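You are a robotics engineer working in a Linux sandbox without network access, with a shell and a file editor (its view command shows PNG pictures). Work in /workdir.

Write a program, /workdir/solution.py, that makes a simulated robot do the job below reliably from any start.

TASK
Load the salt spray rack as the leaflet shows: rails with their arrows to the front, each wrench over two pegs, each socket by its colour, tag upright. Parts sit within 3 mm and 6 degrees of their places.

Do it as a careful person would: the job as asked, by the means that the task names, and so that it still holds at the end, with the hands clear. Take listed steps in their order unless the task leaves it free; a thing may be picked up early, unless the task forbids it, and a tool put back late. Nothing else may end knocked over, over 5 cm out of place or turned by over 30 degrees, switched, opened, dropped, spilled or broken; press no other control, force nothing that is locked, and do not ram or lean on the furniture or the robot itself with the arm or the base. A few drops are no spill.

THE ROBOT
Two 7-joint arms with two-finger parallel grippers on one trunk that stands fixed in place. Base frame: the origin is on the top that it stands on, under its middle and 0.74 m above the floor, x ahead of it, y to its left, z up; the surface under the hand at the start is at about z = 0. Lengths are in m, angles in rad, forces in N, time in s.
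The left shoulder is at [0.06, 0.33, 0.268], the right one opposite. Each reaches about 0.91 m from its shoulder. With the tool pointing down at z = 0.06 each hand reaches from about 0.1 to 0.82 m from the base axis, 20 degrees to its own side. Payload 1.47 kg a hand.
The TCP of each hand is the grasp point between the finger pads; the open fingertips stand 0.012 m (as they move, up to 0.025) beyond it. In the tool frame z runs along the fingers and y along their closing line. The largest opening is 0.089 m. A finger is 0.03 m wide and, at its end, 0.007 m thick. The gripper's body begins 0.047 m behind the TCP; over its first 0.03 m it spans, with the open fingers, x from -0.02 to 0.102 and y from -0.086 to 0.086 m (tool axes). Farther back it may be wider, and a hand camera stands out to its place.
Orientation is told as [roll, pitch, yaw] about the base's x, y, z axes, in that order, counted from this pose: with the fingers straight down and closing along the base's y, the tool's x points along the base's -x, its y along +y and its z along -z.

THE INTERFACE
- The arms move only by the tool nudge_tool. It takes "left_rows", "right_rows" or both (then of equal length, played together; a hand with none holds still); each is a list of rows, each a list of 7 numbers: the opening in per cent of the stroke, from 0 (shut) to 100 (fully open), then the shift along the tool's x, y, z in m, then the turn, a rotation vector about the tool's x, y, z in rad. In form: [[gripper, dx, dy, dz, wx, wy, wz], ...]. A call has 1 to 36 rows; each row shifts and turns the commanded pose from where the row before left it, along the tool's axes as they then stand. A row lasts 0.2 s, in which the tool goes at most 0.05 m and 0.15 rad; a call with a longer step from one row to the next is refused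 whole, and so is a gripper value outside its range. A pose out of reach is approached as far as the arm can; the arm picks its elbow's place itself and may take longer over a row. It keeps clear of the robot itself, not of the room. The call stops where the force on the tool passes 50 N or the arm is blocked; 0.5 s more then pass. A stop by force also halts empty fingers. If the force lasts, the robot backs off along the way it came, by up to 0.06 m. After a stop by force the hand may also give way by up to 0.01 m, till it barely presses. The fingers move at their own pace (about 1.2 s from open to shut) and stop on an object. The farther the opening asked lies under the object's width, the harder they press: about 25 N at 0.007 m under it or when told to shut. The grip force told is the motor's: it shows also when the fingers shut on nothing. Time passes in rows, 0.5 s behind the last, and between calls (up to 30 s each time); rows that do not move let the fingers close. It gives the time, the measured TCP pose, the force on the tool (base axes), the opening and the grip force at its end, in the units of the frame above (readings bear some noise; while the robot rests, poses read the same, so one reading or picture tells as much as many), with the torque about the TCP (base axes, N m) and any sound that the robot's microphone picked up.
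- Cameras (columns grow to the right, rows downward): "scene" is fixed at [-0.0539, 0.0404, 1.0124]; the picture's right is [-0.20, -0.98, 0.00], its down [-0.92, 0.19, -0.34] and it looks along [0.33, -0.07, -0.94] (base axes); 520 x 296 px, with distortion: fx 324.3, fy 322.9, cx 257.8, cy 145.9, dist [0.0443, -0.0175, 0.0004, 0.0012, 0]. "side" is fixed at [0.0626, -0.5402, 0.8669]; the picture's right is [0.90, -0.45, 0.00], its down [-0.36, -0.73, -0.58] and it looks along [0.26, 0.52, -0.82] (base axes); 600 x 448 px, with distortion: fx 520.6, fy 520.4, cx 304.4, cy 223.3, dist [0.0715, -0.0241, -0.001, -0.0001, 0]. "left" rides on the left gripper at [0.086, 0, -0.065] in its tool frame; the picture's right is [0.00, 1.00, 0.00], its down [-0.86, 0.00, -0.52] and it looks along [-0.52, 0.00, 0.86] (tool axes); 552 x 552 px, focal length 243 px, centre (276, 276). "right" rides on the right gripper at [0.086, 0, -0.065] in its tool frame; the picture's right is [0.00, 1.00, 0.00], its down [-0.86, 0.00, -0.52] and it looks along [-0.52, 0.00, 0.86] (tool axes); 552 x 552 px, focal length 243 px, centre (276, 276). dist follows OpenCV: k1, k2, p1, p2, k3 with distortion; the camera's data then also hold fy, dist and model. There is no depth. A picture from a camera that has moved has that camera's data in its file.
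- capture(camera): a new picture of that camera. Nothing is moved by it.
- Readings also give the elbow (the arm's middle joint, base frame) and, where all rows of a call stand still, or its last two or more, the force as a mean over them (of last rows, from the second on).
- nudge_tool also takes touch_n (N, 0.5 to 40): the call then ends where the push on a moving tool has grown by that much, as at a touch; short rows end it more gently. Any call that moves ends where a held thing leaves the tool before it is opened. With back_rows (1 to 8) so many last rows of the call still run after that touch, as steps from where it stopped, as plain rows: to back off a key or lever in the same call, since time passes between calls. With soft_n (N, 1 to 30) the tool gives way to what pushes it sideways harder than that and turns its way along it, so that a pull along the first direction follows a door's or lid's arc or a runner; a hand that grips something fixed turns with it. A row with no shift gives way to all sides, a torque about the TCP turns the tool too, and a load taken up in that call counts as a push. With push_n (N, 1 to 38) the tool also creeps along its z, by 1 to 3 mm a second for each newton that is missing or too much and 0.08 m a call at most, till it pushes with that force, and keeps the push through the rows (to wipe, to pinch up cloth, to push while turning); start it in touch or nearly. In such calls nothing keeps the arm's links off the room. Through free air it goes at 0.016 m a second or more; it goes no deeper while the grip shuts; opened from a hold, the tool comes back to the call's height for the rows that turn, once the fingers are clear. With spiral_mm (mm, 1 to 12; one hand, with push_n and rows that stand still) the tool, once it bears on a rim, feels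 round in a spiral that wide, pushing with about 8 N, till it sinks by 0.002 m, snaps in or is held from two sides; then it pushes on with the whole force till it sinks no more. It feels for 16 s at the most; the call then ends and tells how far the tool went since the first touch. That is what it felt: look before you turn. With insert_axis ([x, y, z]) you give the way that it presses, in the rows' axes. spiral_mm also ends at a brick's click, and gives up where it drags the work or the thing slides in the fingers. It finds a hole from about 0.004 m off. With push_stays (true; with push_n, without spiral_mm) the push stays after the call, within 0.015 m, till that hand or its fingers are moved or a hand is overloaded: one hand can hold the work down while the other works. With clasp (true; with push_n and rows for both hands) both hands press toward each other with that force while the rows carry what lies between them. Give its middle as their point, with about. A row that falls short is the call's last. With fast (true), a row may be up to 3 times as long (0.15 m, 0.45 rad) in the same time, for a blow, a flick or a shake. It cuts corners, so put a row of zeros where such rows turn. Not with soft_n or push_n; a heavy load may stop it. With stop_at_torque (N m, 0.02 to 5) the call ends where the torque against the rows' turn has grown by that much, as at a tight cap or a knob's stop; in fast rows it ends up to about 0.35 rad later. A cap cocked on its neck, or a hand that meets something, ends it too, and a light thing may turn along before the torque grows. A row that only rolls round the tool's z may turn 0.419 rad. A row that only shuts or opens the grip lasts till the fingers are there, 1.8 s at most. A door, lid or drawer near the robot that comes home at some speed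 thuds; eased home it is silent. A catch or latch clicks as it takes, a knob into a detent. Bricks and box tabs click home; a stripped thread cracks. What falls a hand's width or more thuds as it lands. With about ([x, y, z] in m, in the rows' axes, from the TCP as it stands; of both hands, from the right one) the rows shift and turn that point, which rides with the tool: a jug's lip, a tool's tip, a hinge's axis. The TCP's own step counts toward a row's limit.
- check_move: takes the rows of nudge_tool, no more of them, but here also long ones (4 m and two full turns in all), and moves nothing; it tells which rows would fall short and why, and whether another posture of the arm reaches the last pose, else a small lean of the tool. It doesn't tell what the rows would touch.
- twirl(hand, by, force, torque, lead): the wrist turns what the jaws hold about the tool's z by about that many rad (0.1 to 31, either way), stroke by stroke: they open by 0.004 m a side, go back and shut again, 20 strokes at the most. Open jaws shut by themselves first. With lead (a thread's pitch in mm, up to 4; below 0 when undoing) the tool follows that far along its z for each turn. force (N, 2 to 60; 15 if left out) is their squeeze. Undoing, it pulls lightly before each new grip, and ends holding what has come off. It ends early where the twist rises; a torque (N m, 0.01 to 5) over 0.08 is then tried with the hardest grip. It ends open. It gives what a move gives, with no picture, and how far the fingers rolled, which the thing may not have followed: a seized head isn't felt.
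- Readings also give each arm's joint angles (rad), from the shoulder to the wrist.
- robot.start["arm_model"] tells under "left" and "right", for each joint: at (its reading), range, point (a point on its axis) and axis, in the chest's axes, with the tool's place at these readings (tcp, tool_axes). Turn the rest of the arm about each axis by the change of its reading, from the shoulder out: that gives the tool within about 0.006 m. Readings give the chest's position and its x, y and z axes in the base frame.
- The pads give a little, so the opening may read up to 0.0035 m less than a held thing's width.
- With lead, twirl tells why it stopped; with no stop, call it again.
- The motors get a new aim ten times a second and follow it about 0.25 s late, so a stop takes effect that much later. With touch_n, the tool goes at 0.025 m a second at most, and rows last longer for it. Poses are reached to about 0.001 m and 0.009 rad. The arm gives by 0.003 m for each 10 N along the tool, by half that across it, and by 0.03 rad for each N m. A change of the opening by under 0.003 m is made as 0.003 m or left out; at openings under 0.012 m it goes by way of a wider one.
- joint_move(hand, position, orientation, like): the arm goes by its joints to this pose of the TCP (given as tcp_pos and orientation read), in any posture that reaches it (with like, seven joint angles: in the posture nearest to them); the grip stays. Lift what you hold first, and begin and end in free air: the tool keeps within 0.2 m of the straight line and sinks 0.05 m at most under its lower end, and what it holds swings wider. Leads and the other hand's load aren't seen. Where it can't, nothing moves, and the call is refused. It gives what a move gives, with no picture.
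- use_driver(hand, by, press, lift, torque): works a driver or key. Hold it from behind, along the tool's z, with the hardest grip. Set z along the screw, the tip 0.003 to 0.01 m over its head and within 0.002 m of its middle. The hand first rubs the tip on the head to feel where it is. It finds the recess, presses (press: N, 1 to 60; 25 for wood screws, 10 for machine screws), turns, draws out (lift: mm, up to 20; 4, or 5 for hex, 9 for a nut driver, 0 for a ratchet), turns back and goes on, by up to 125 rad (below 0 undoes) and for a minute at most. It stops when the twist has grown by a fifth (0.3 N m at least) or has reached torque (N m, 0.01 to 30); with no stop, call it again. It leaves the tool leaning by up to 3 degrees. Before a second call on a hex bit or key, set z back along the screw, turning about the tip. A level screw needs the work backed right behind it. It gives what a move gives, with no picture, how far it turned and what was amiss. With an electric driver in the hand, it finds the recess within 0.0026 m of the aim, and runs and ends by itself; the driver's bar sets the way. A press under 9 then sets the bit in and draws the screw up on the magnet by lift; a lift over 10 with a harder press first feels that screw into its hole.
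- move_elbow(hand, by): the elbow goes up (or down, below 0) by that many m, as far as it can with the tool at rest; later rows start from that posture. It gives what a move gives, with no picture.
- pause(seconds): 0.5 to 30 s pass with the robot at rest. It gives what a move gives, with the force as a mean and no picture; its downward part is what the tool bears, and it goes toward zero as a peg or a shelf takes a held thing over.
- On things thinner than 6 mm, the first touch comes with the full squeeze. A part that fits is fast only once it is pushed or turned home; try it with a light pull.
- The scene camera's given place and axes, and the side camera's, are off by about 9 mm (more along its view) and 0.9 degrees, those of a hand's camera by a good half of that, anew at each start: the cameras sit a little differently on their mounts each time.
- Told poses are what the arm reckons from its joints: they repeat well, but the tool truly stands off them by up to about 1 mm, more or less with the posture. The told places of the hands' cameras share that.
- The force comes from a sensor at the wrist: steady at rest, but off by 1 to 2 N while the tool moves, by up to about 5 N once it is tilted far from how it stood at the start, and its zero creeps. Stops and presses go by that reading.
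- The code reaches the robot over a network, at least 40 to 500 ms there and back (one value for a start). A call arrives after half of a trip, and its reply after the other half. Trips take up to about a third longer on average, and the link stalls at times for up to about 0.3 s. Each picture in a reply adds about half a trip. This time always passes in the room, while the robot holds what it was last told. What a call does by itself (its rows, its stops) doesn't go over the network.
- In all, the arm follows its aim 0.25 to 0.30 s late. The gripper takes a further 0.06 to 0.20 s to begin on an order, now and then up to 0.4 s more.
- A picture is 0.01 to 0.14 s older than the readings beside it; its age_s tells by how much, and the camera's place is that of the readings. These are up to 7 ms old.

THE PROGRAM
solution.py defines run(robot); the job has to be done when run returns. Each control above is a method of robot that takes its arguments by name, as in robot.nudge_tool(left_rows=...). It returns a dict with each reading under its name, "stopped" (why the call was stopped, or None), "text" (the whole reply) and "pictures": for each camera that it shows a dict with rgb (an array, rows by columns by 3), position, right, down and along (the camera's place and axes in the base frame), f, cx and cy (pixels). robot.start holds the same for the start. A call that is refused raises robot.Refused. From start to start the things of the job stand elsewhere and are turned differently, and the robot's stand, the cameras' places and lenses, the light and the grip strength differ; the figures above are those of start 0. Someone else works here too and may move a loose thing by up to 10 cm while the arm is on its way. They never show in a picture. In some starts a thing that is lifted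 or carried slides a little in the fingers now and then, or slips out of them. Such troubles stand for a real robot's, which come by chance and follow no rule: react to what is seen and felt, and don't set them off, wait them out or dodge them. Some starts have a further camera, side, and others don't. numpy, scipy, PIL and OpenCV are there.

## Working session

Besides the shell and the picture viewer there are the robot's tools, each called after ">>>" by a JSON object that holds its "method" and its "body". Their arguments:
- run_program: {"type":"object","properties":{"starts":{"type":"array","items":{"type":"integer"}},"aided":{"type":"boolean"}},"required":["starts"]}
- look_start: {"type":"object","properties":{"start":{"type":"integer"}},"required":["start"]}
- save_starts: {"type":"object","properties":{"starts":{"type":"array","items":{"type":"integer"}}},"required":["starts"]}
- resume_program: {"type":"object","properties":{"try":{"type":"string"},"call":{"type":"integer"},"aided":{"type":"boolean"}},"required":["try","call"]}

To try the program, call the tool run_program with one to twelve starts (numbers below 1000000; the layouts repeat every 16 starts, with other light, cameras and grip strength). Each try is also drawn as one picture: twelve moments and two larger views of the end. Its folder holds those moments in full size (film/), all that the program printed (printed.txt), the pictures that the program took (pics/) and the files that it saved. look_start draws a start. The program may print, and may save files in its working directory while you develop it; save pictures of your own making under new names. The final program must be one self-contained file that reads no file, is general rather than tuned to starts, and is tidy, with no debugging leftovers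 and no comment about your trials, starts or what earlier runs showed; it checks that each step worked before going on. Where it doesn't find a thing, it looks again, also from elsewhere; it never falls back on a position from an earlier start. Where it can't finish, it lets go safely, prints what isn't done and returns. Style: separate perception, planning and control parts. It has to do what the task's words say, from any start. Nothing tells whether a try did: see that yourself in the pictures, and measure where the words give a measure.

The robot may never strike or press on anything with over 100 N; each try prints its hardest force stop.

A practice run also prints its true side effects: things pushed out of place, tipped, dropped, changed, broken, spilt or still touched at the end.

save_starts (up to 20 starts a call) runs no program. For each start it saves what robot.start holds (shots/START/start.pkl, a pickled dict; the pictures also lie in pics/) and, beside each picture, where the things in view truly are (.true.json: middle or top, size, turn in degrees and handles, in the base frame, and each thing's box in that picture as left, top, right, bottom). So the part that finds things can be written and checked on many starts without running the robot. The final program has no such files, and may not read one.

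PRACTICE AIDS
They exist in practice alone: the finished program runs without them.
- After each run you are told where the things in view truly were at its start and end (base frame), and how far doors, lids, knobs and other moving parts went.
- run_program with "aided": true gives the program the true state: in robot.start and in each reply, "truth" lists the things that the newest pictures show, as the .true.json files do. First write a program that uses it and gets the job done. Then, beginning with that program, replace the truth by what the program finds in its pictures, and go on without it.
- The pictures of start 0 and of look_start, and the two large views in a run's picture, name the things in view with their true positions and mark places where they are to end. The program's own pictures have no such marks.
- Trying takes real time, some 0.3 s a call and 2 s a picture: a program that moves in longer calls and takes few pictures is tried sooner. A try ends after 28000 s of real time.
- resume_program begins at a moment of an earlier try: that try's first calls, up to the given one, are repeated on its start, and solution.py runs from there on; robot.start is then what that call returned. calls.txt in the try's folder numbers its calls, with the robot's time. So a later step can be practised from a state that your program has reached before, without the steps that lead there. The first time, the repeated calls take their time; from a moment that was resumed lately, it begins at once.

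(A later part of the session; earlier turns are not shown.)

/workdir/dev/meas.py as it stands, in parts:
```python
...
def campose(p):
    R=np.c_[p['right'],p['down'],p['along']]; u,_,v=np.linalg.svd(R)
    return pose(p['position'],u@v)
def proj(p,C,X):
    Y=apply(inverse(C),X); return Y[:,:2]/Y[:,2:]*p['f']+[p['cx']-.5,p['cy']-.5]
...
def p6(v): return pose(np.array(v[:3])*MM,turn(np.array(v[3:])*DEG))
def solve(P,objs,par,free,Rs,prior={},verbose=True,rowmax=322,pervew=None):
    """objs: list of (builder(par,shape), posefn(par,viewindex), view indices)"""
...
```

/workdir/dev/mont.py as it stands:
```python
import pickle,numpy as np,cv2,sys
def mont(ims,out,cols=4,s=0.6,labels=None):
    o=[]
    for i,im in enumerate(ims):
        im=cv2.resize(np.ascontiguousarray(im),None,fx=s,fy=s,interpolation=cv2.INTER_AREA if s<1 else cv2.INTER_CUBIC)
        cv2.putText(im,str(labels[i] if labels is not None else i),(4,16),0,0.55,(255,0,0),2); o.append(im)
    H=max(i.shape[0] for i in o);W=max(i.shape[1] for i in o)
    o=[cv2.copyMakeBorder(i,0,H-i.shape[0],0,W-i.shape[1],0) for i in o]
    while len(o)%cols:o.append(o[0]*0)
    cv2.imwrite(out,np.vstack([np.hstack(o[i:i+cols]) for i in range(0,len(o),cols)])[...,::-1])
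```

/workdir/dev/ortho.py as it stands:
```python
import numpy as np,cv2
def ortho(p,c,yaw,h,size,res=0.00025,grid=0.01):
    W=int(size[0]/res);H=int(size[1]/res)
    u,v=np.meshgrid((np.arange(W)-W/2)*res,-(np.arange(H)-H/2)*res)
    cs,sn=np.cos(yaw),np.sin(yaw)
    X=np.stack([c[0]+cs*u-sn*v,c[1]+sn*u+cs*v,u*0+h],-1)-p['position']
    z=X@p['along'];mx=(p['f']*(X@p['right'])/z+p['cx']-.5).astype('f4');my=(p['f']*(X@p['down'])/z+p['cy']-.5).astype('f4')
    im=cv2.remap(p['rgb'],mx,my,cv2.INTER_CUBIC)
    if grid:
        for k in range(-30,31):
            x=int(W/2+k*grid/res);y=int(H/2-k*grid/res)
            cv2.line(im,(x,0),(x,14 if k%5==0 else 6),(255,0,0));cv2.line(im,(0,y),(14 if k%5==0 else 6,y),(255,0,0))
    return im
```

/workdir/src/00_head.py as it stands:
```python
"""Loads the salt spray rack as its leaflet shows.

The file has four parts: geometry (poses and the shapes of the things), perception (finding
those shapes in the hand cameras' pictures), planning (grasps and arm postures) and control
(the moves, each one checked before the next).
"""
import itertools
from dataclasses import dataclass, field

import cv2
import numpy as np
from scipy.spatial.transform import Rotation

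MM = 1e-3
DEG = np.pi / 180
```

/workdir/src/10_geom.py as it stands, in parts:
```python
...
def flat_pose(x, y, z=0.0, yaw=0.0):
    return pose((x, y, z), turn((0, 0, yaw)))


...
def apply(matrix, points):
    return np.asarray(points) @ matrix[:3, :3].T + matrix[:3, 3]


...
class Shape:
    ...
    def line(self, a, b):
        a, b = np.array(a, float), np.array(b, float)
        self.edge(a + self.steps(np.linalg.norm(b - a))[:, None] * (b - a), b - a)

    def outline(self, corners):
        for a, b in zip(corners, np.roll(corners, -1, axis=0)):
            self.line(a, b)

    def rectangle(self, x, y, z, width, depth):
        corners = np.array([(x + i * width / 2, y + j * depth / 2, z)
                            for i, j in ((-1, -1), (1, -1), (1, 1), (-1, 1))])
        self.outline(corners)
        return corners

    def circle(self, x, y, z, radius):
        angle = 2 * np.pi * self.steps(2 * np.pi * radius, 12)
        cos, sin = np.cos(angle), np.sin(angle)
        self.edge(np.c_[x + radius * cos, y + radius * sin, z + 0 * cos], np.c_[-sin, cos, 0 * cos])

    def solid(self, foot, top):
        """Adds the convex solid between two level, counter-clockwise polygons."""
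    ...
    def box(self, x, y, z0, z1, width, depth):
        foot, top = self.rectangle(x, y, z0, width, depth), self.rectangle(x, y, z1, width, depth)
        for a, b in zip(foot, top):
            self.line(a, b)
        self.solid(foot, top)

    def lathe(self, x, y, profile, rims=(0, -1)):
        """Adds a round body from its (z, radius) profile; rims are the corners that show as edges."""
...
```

View /workdir/v/a.png

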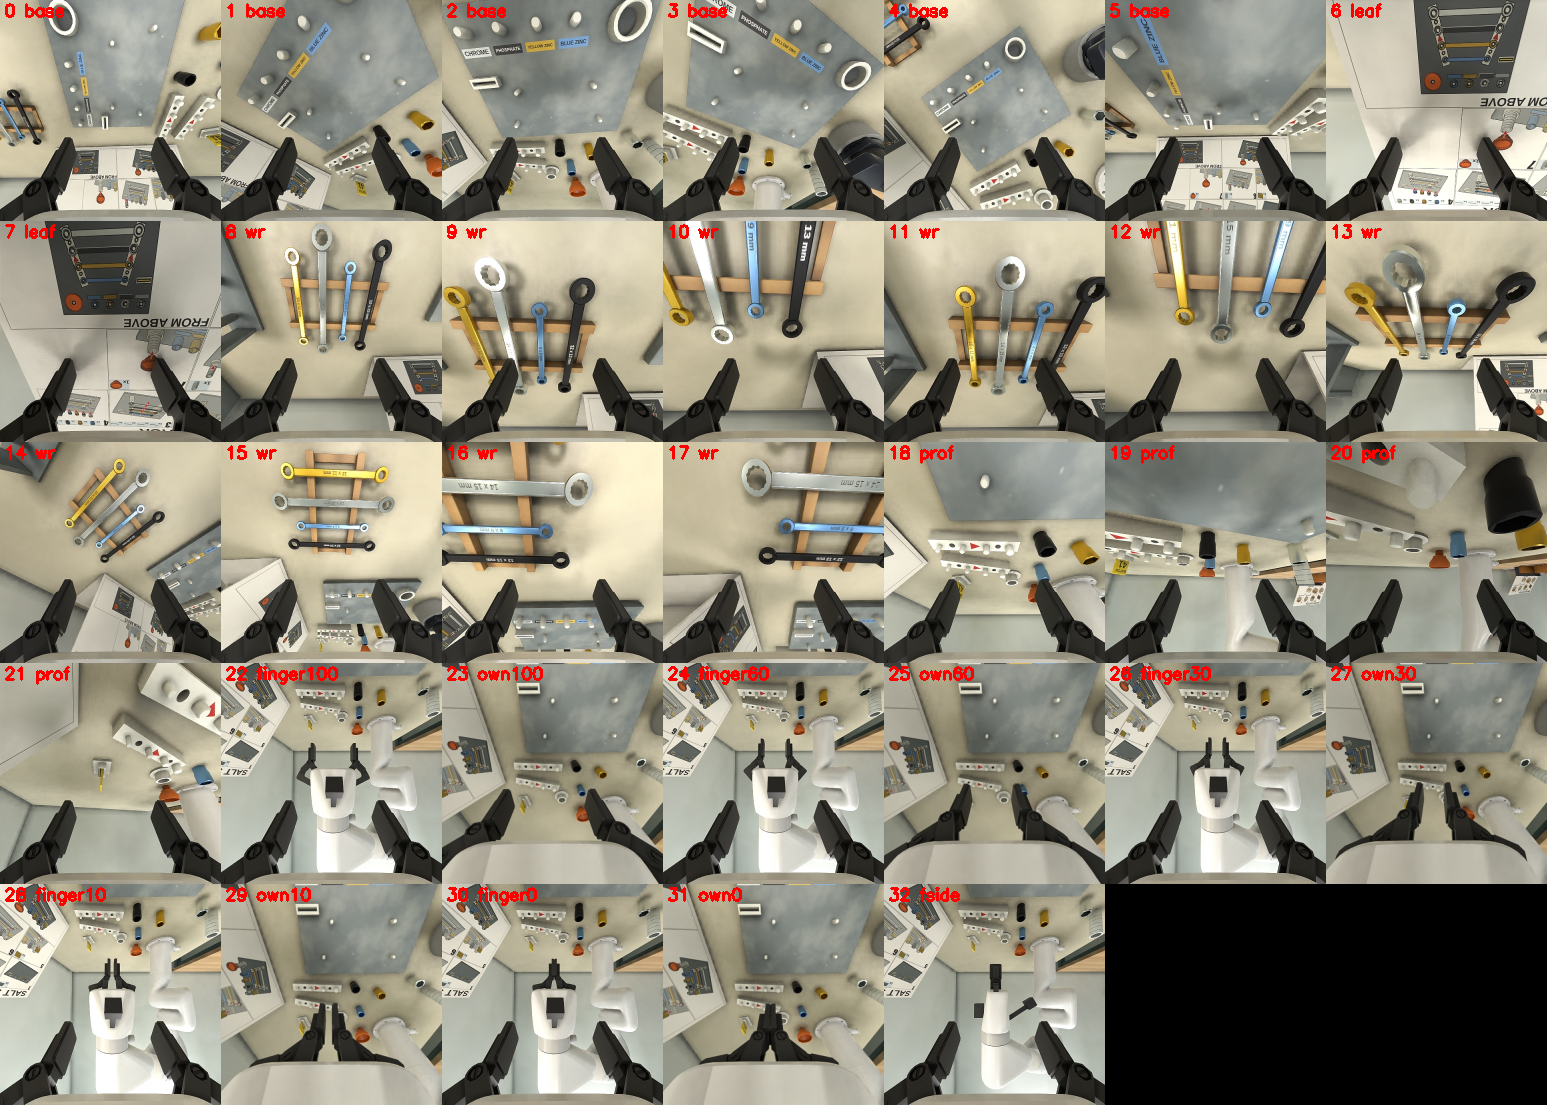

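```bash
cd /workdir; python3 -c "
import sys;sys.path.insert(0,'dev')
from mont import *
P=pickle.load(open('runs/009_start0/P.pkl','rb'))
f=lambda i,x0,y0,x1,y1,s:cv2.resize(P[i]['rgb'][y0:y1,x0:x1][::-1,::-1],None,fx=s,fy=s,interpolation=cv2.INTER_CUBIC)
mont([f(6,190,0,480,240,2.6),f(20,210,160,400,300,4),f(15,100,30,440,300,2.2),f(19,0,230,380,350,2)],'v/a.png',2,1)
mont([f(22,180,170,380,450,2),f(26,180,170,380,450,2),f(30,180,170,380,450,2),f(32,200,170,400,450,2)],'v/b.png',4,1)
"
```

```text
(no output)
```

View /workdir/v/a.png

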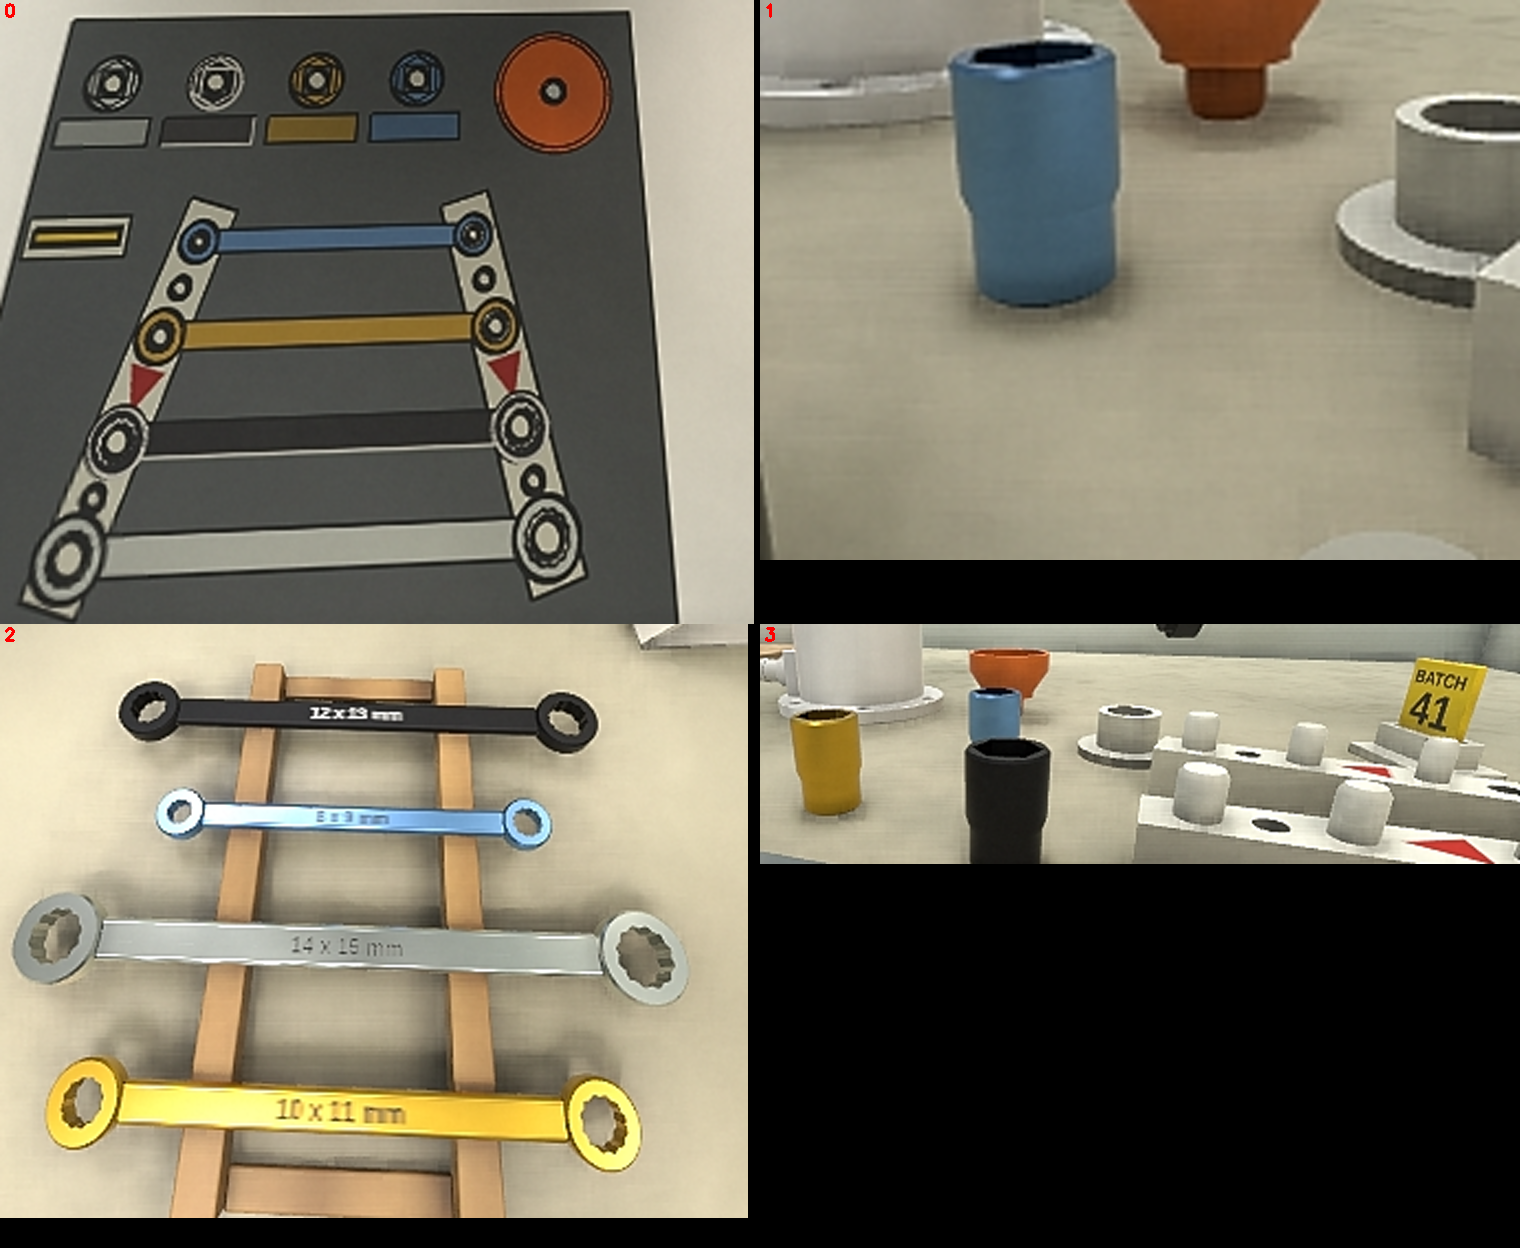

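View /workdir/v/b.png

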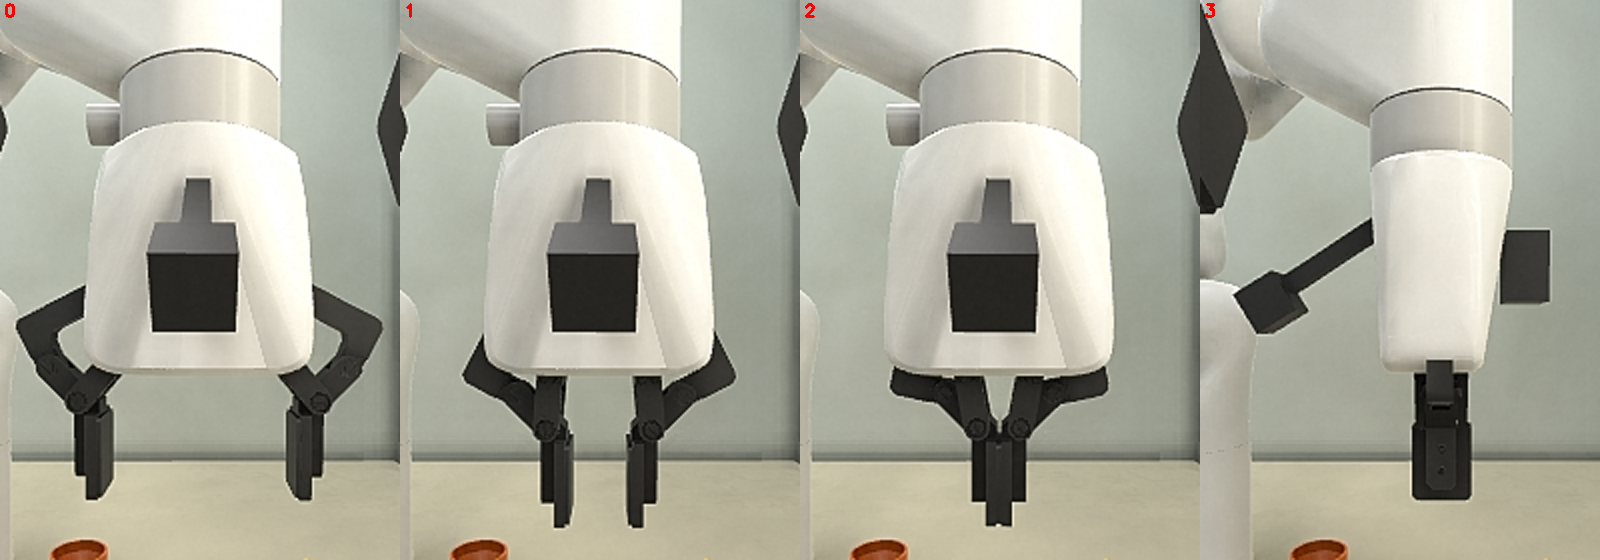

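```bash
cd /workdir/dev; cat > m_wr.py <<'E'
from meas import *
P=pickle.load(open('/workdir/runs/009_start0/P.pkl','rb'))
par=pickle.load(open('par_all.pkl','rb'))
par={k:v for k,v in par.items() if k[0]!='v'}
par.update(RX=98,RY=78.3,RH=30,RO=21,RI=16.7,bx=229,by=-24,ba=-179,HB=13.4,H=14)
def base(q,s):
    H=14; s.box(0,0,0,q['HB'],q['W'],q['D'])
    for i in range(4):
        s.lathe(q['PX']+i*q['PP'],q['PY'],[(H,q['PR']),(q['PH2'],q['PR']),(q['PH'],q['PR2'])])
        s.rectangle(q['LX']+i*q['LP'],q['LY'],q['H'],q['LW'],q['LD'])
    s.lathe(q['RX'],q['RY'],[(H,q['RO']),(q['RH'],q['RO'])]); s.circle(q['RX'],q['RY'],q['RH'],q['RI'])
    s.box(q['SX'],q['SY'],H,q['SH'],q['SW'],q['SD']); s.rectangle(q['SX'],q['SY'],q['SH'],q['SW2'],q['SD2'])
    for sg in (-1,1):
        for x,y in ((q['AX'],q['AY']),(q['BX'],q['BY'])):
            s.lathe(q['X0']+sg*x,y,[(H,q['QR']),(q['QH2'],q['QR']),(q['QH'],q['QR2'])])
objs=[(base,lambda q,i:flat_pose(q['bx']*MM,q['by']*MM,0,q['ba']*DEG),[0,1,2,3,4,5,14,15,18])]
pf=['bx','by','ba']+['rc%d'%k for k in range(6)]
solve(P,objs,par,pf,[14,12,10,8,6,4,3,2],verbose=False)
solve(P,objs,par,pf+'PX PY LX LY H HB RX RY SX SY AX AY BX BY X0 W D'.split(),[2,1.5])
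def wr(n):
    def b(q,s):
        for g,e in ((-1,'a'),(1,'b')):
            s.lathe(g*q[n+'c'],0,[(q[n+'z0'],q[n+'R'+e]),(q[n+'z1'],q[n+'R'+e])]); s.circle(g*q[n+'c'],0,q[n+'z1'],q[n+'i'+e])
        s.box(0,0,14,q[n+'t'],2*(q[n+'c']-q[n+'Ra']+1),q[n+'w'])
    return b
sh=[];pf=[]
for n,x,y,c,R,i,w,t in (('Bl',341,-299,60,8,4.5,8,7),('Go',337,-379,70,9.5,5.5,10,8),('Bk',342,-259,80,11,6.5,11.5,9),('Si',339,-339,90,12.7,7.7,13,9)):
    m=n.lower()
    par.update({m+'x':x,m+'y':y,m+'a':-2,n+'c':c,n+'Ra':R,n+'Rb':R,n+'ia':i,n+'ib':i+.3,n+'w':w,n+'z0':17-t/2,n+'z1':17+t/2,n+'t':19})
    objs.append((wr(n),lambda q,i,m=m:flat_pose(q[m+'x']*MM,q[m+'y']*MM,0,q[m+'a']*DEG),list(range(8,18))))
    pf+=[m+'x',m+'y',m+'a']; sh+=[n+k for k in 'c Ra Rb ia ib w z0 z1 t'.split()]
solve(P,objs[1:],par,pf,[5,4,3],verbose=False)
solve(P,objs[1:],par,pf+sh,[4,3,3],verbose=False)
d=solve(P,objs[1:],par,pf+sh,[2,1.5])
pickle.dump(par,open('par_wr.pkl','wb'))
mont([d(9,3,(20,60,420,330)),d(17,3,(150,20,550,320))],'/workdir/v/a.png',2,0.65)
# vertical sections
def section(p,C,c,w,z0,z1,res=0.0002,ax=None):
    d=np.array(c)-C[:2,3]; d/=np.linalg.norm(d); ax=np.array([d[1],-d[0]]) if ax is None else ax
    u,v=np.meshgrid(np.arange(-w/2,w/2,res),np.arange(z1,z0,-res))
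    X=np.stack([c[0]+u*ax[0],c[1]+u*ax[1],v],-1).reshape(-1,3); uv=proj(p,C,X).reshape(*u.shape,2).astype('f4')
    im=cv2.remap(p['rgb'],uv[...,0],uv[...,1],cv2.INTER_CUBIC)
    for k in range(-40,41):
        x=int(round((w/2+k*.01)/res)); y=int(round((z1-k*.01)/res))
        im2=im.copy(); cv2.line(im2,(x,0),(x,2000),(0,255,0)); cv2.line(im2,(0,y),(2000,y),(0,255,0)); im=cv2.addWeighted(im,.7,im2,.3,0)
    return im
cam=lambda i:campose(P[i])@p6([par['rc%d'%k] for k in range(6)])
o=[section(P[20],cam(20),(0.176,0.334),0.07,-0.01,0.06,0.00015),section(P[20],cam(20),(0.197,0.223),0.04,-0.01,0.06,0.00015)]
t=P[22]['rep']['left_tcp_pos']
o.append(section(P[26],cam(26),t[:2],0.18,0.16,0.33,0.00036,np.array([1,0])))
t=P[32]['rep']['left_tcp_pos']
o.append(section(P[32],cam(32),t[:2],0.22,0.16,0.33,0.00036,np.array([1,0])))
cv2.imwrite('/workdir/v/b.png',np.hstack([i[:466] for i in o])[...,::-1])
E
python3 m_wr.py
```

```text
R 2 n 6658 med 0.218
R 1.5 n 6606 med 0.207
bx=228.28(0.02) by=-22.79(0.02) ba=-179.36(0.01) rc0=-3.84(0.03) rc1=-5.82(0.04) rc2=-1.75(0.03) rc3=0.39(0.01) rc4=0.03(0.01) rc5=0.21(0.01) PX=-112.03(0.03) PY=85.30(0.03) LX=-111.94(0.03) LY=63.14(0.02) H=14.79(0.05) HB=13.75(0.05) RX=98.34(0.04) RY=78.31(0.03) SX=-113.40(0.05) SY=20.06(0.03) AX=65.28(0.04) AY=-0.45(0.04) BX=85.27(0.04) BY=-70.73(0.05) X0=-0.07(0.03) W=275.23(0.07) D=231.48(0.06)
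R 2 n 9299 med 0.306
R 1.5 n 9195 med 0.29
blx=339.95(0.02) bly=-298.52(0.01) bla=-2.27(0.01) gox=336.78(0.02) goy=-378.52(0.01) goa=-2.32(0.01) bkx=341.74(0.02) bky=-258.09(0.01) bka=-2.24(0.01) six=338.38(0.01) siy=-338.42(0.01) sia=-2.25(0.01) Blc=60.04(0.02) BlRa=7.70(0.02) BlRb=7.59(0.02) Blia=4.29(0.03) Blib=4.84(0.04) Blw=6.79(0.02) Blz0=12.39(0.10) Blz1=20.44(0.05) Blt=18.42(0.04) Goc=70.07(0.02) GoRa=9.25(0.02) GoRb=9.28(0.03) Goia=5.35(0.03) Goib=5.92(0.04) Gow=7.84(0.02) Goz0=12.45(0.08) Goz1=20.61(0.04) Got=18.20(0.04) Bkc=80.26(0.02) BkRa=11.53(0.02) BkRb=11.34(0.03) Bkia=6.44(0.03) Bkib=7.04(0.05) Bkw=9.95(0.02) Bkz0=12.69(0.07) Bkz1=20.00(0.04) Bkt=18.42(0.03) Sic=90.11(0.02) SiRa=12.40(0.01) SiRb=12.37(0.02) Siia=7.64(0.02) Siib=8.14(0.03) Siw=10.36(0.02) Siz0=10.68(0.17) Siz1=21.40(0.04) Sit=18.77(0.04)
```

View /workdir/v/a.png

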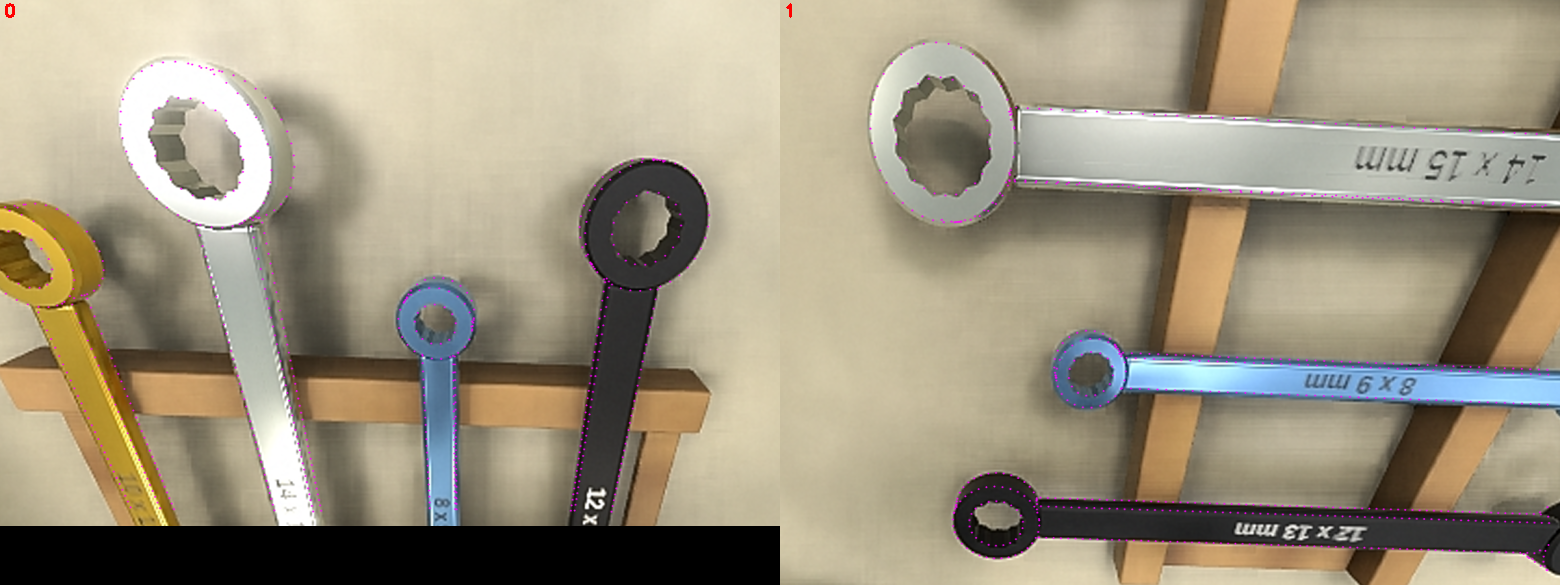

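View /workdir/v/b.png

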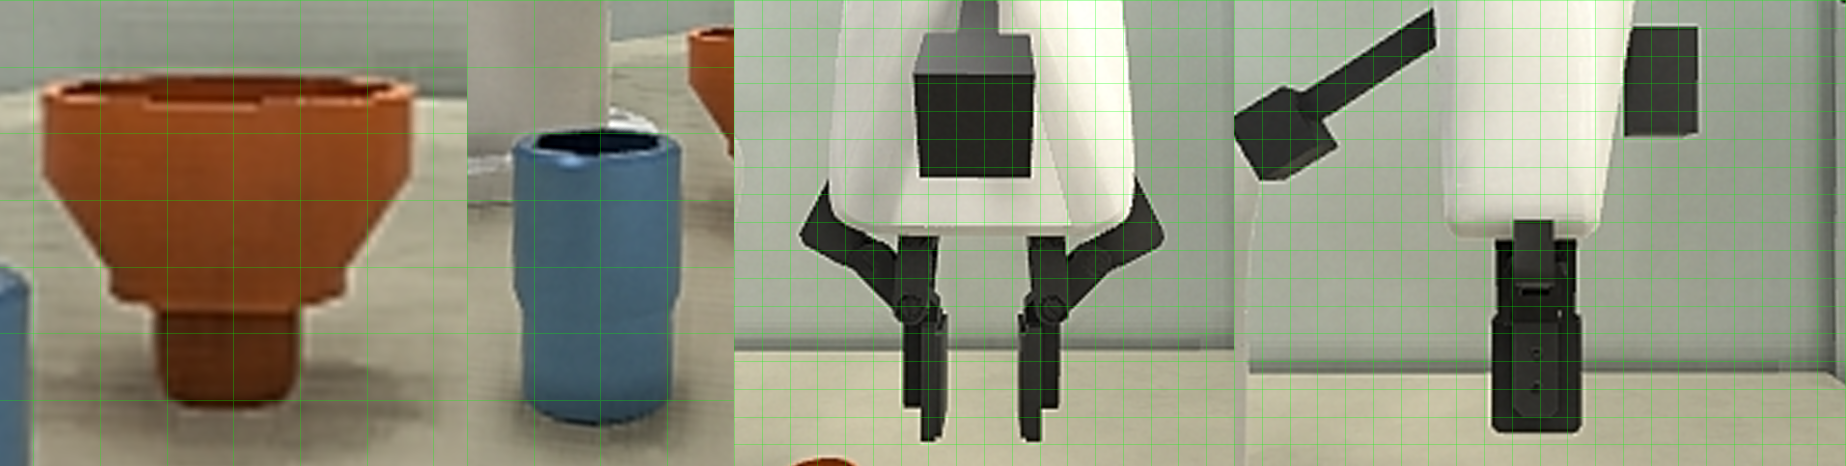

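```bash
cd /workdir/dev; cat > m_leaf.py <<'E'
from meas import *
from ortho import ortho
P=pickle.load(open('/workdir/runs/003_start3/P.pkl','rb'))
for p in P: p['side']='left'
par=pickle.load(open('par_all.pkl','rb')); par={k:v for k,v in par.items() if k[0]!='v'}
par.update(ex=521,ey=73,ea=-90,Ew=420,Ez0=2.5,Ey1=184,Ez1=265)
def leaf(q,s):
    w=q['Ew']/2; s.outline([(-w,0,q['Ez0']),(w,0,q['Ez0']),(w,q['Ey1'],q['Ez1']),(-w,q['Ey1'],q['Ez1'])]); s.solid([(-1,100,0),(1,100,0),(1,101,0),(-1,101,0)],[(-1,100,1),(1,100,1),(1,101,1),(-1,101,1)])
objs=[(leaf,lambda q,i:flat_pose(q['ex']*MM,q['ey']*MM,0,q['ea']*DEG),list(range(14)))]
d=solve(P,objs,par,['ex','ey','ea','Ew','Ez0','Ey1','Ez1'],[8,6,4,3,2],rowmax=310)
T=objs[0][1](par,0); p=P[0]; C=campose(p)@p6([par['lc%d'%k] for k in range(6)])
u,v=np.meshgrid(np.arange(-230,230,.8),np.arange(340,-20,-.8)); L=np.hypot(par['Ey1'],par['Ez1']-par['Ez0']); print(L)
X=np.stack([u,v/L*par['Ey1'],par['Ez0']+v/L*(par['Ez1']-par['Ez0'])],-1).reshape(-1,3)*MM
uv=proj(p,C,apply(T,X)).reshape(*u.shape,2).astype('f4'); a=cv2.remap(p['rgb'],uv[...,0],uv[...,1],cv2.INTER_CUBIC)
def cor(p,par,s):
    C=campose(p)@p6([par[s+'c%d'%k] for k in range(6)]); q=dict(p); q.update(position=C[:3,3],right=C[:3,0],down=C[:3,1],along=C[:3,2]); return q
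Q=pickle.load(open('/workdir/runs/009_start0/P.pkl','rb')); pw=pickle.load(open('par_wr.pkl','rb'))
b=ortho(cor(Q[15],pw,'r'),(0.3395,-0.3185),np.radians(-92.3),0.014,(0.225,0.225),0.0005)
c=ortho(cor(Q[4],pw,'r'),(0,0),np.radians(-90),0.0,(0.225,0.225),0.0005)
cv2.imwrite('/workdir/v/a.png',np.hstack([a[:450],b,c])[...,::-1])
mont([pickle.load(open('/workdir/shots/%d/start.pkl'%s,'rb'))['pictures']['side']['rgb'] for s in (1,4,13)],'/workdir/v/b.png',3,0.9)
E
python3 m_leaf.py
```

```text
R 8 n 2082 med 0.489
R 6 n 2029 med 0.41
R 4 n 1889 med 0.347
R 3 n 1817 med 0.323
R 2 n 1670 med 0.263
ex=520.68(0.08) ey=73.93(0.04) ea=-90.54(0.01) Ew=425.04(0.12) Ez0=4.50(0.06) Ey1=193.12(0.92) Ez1=258.47(1.20)
319.05575499639264
```

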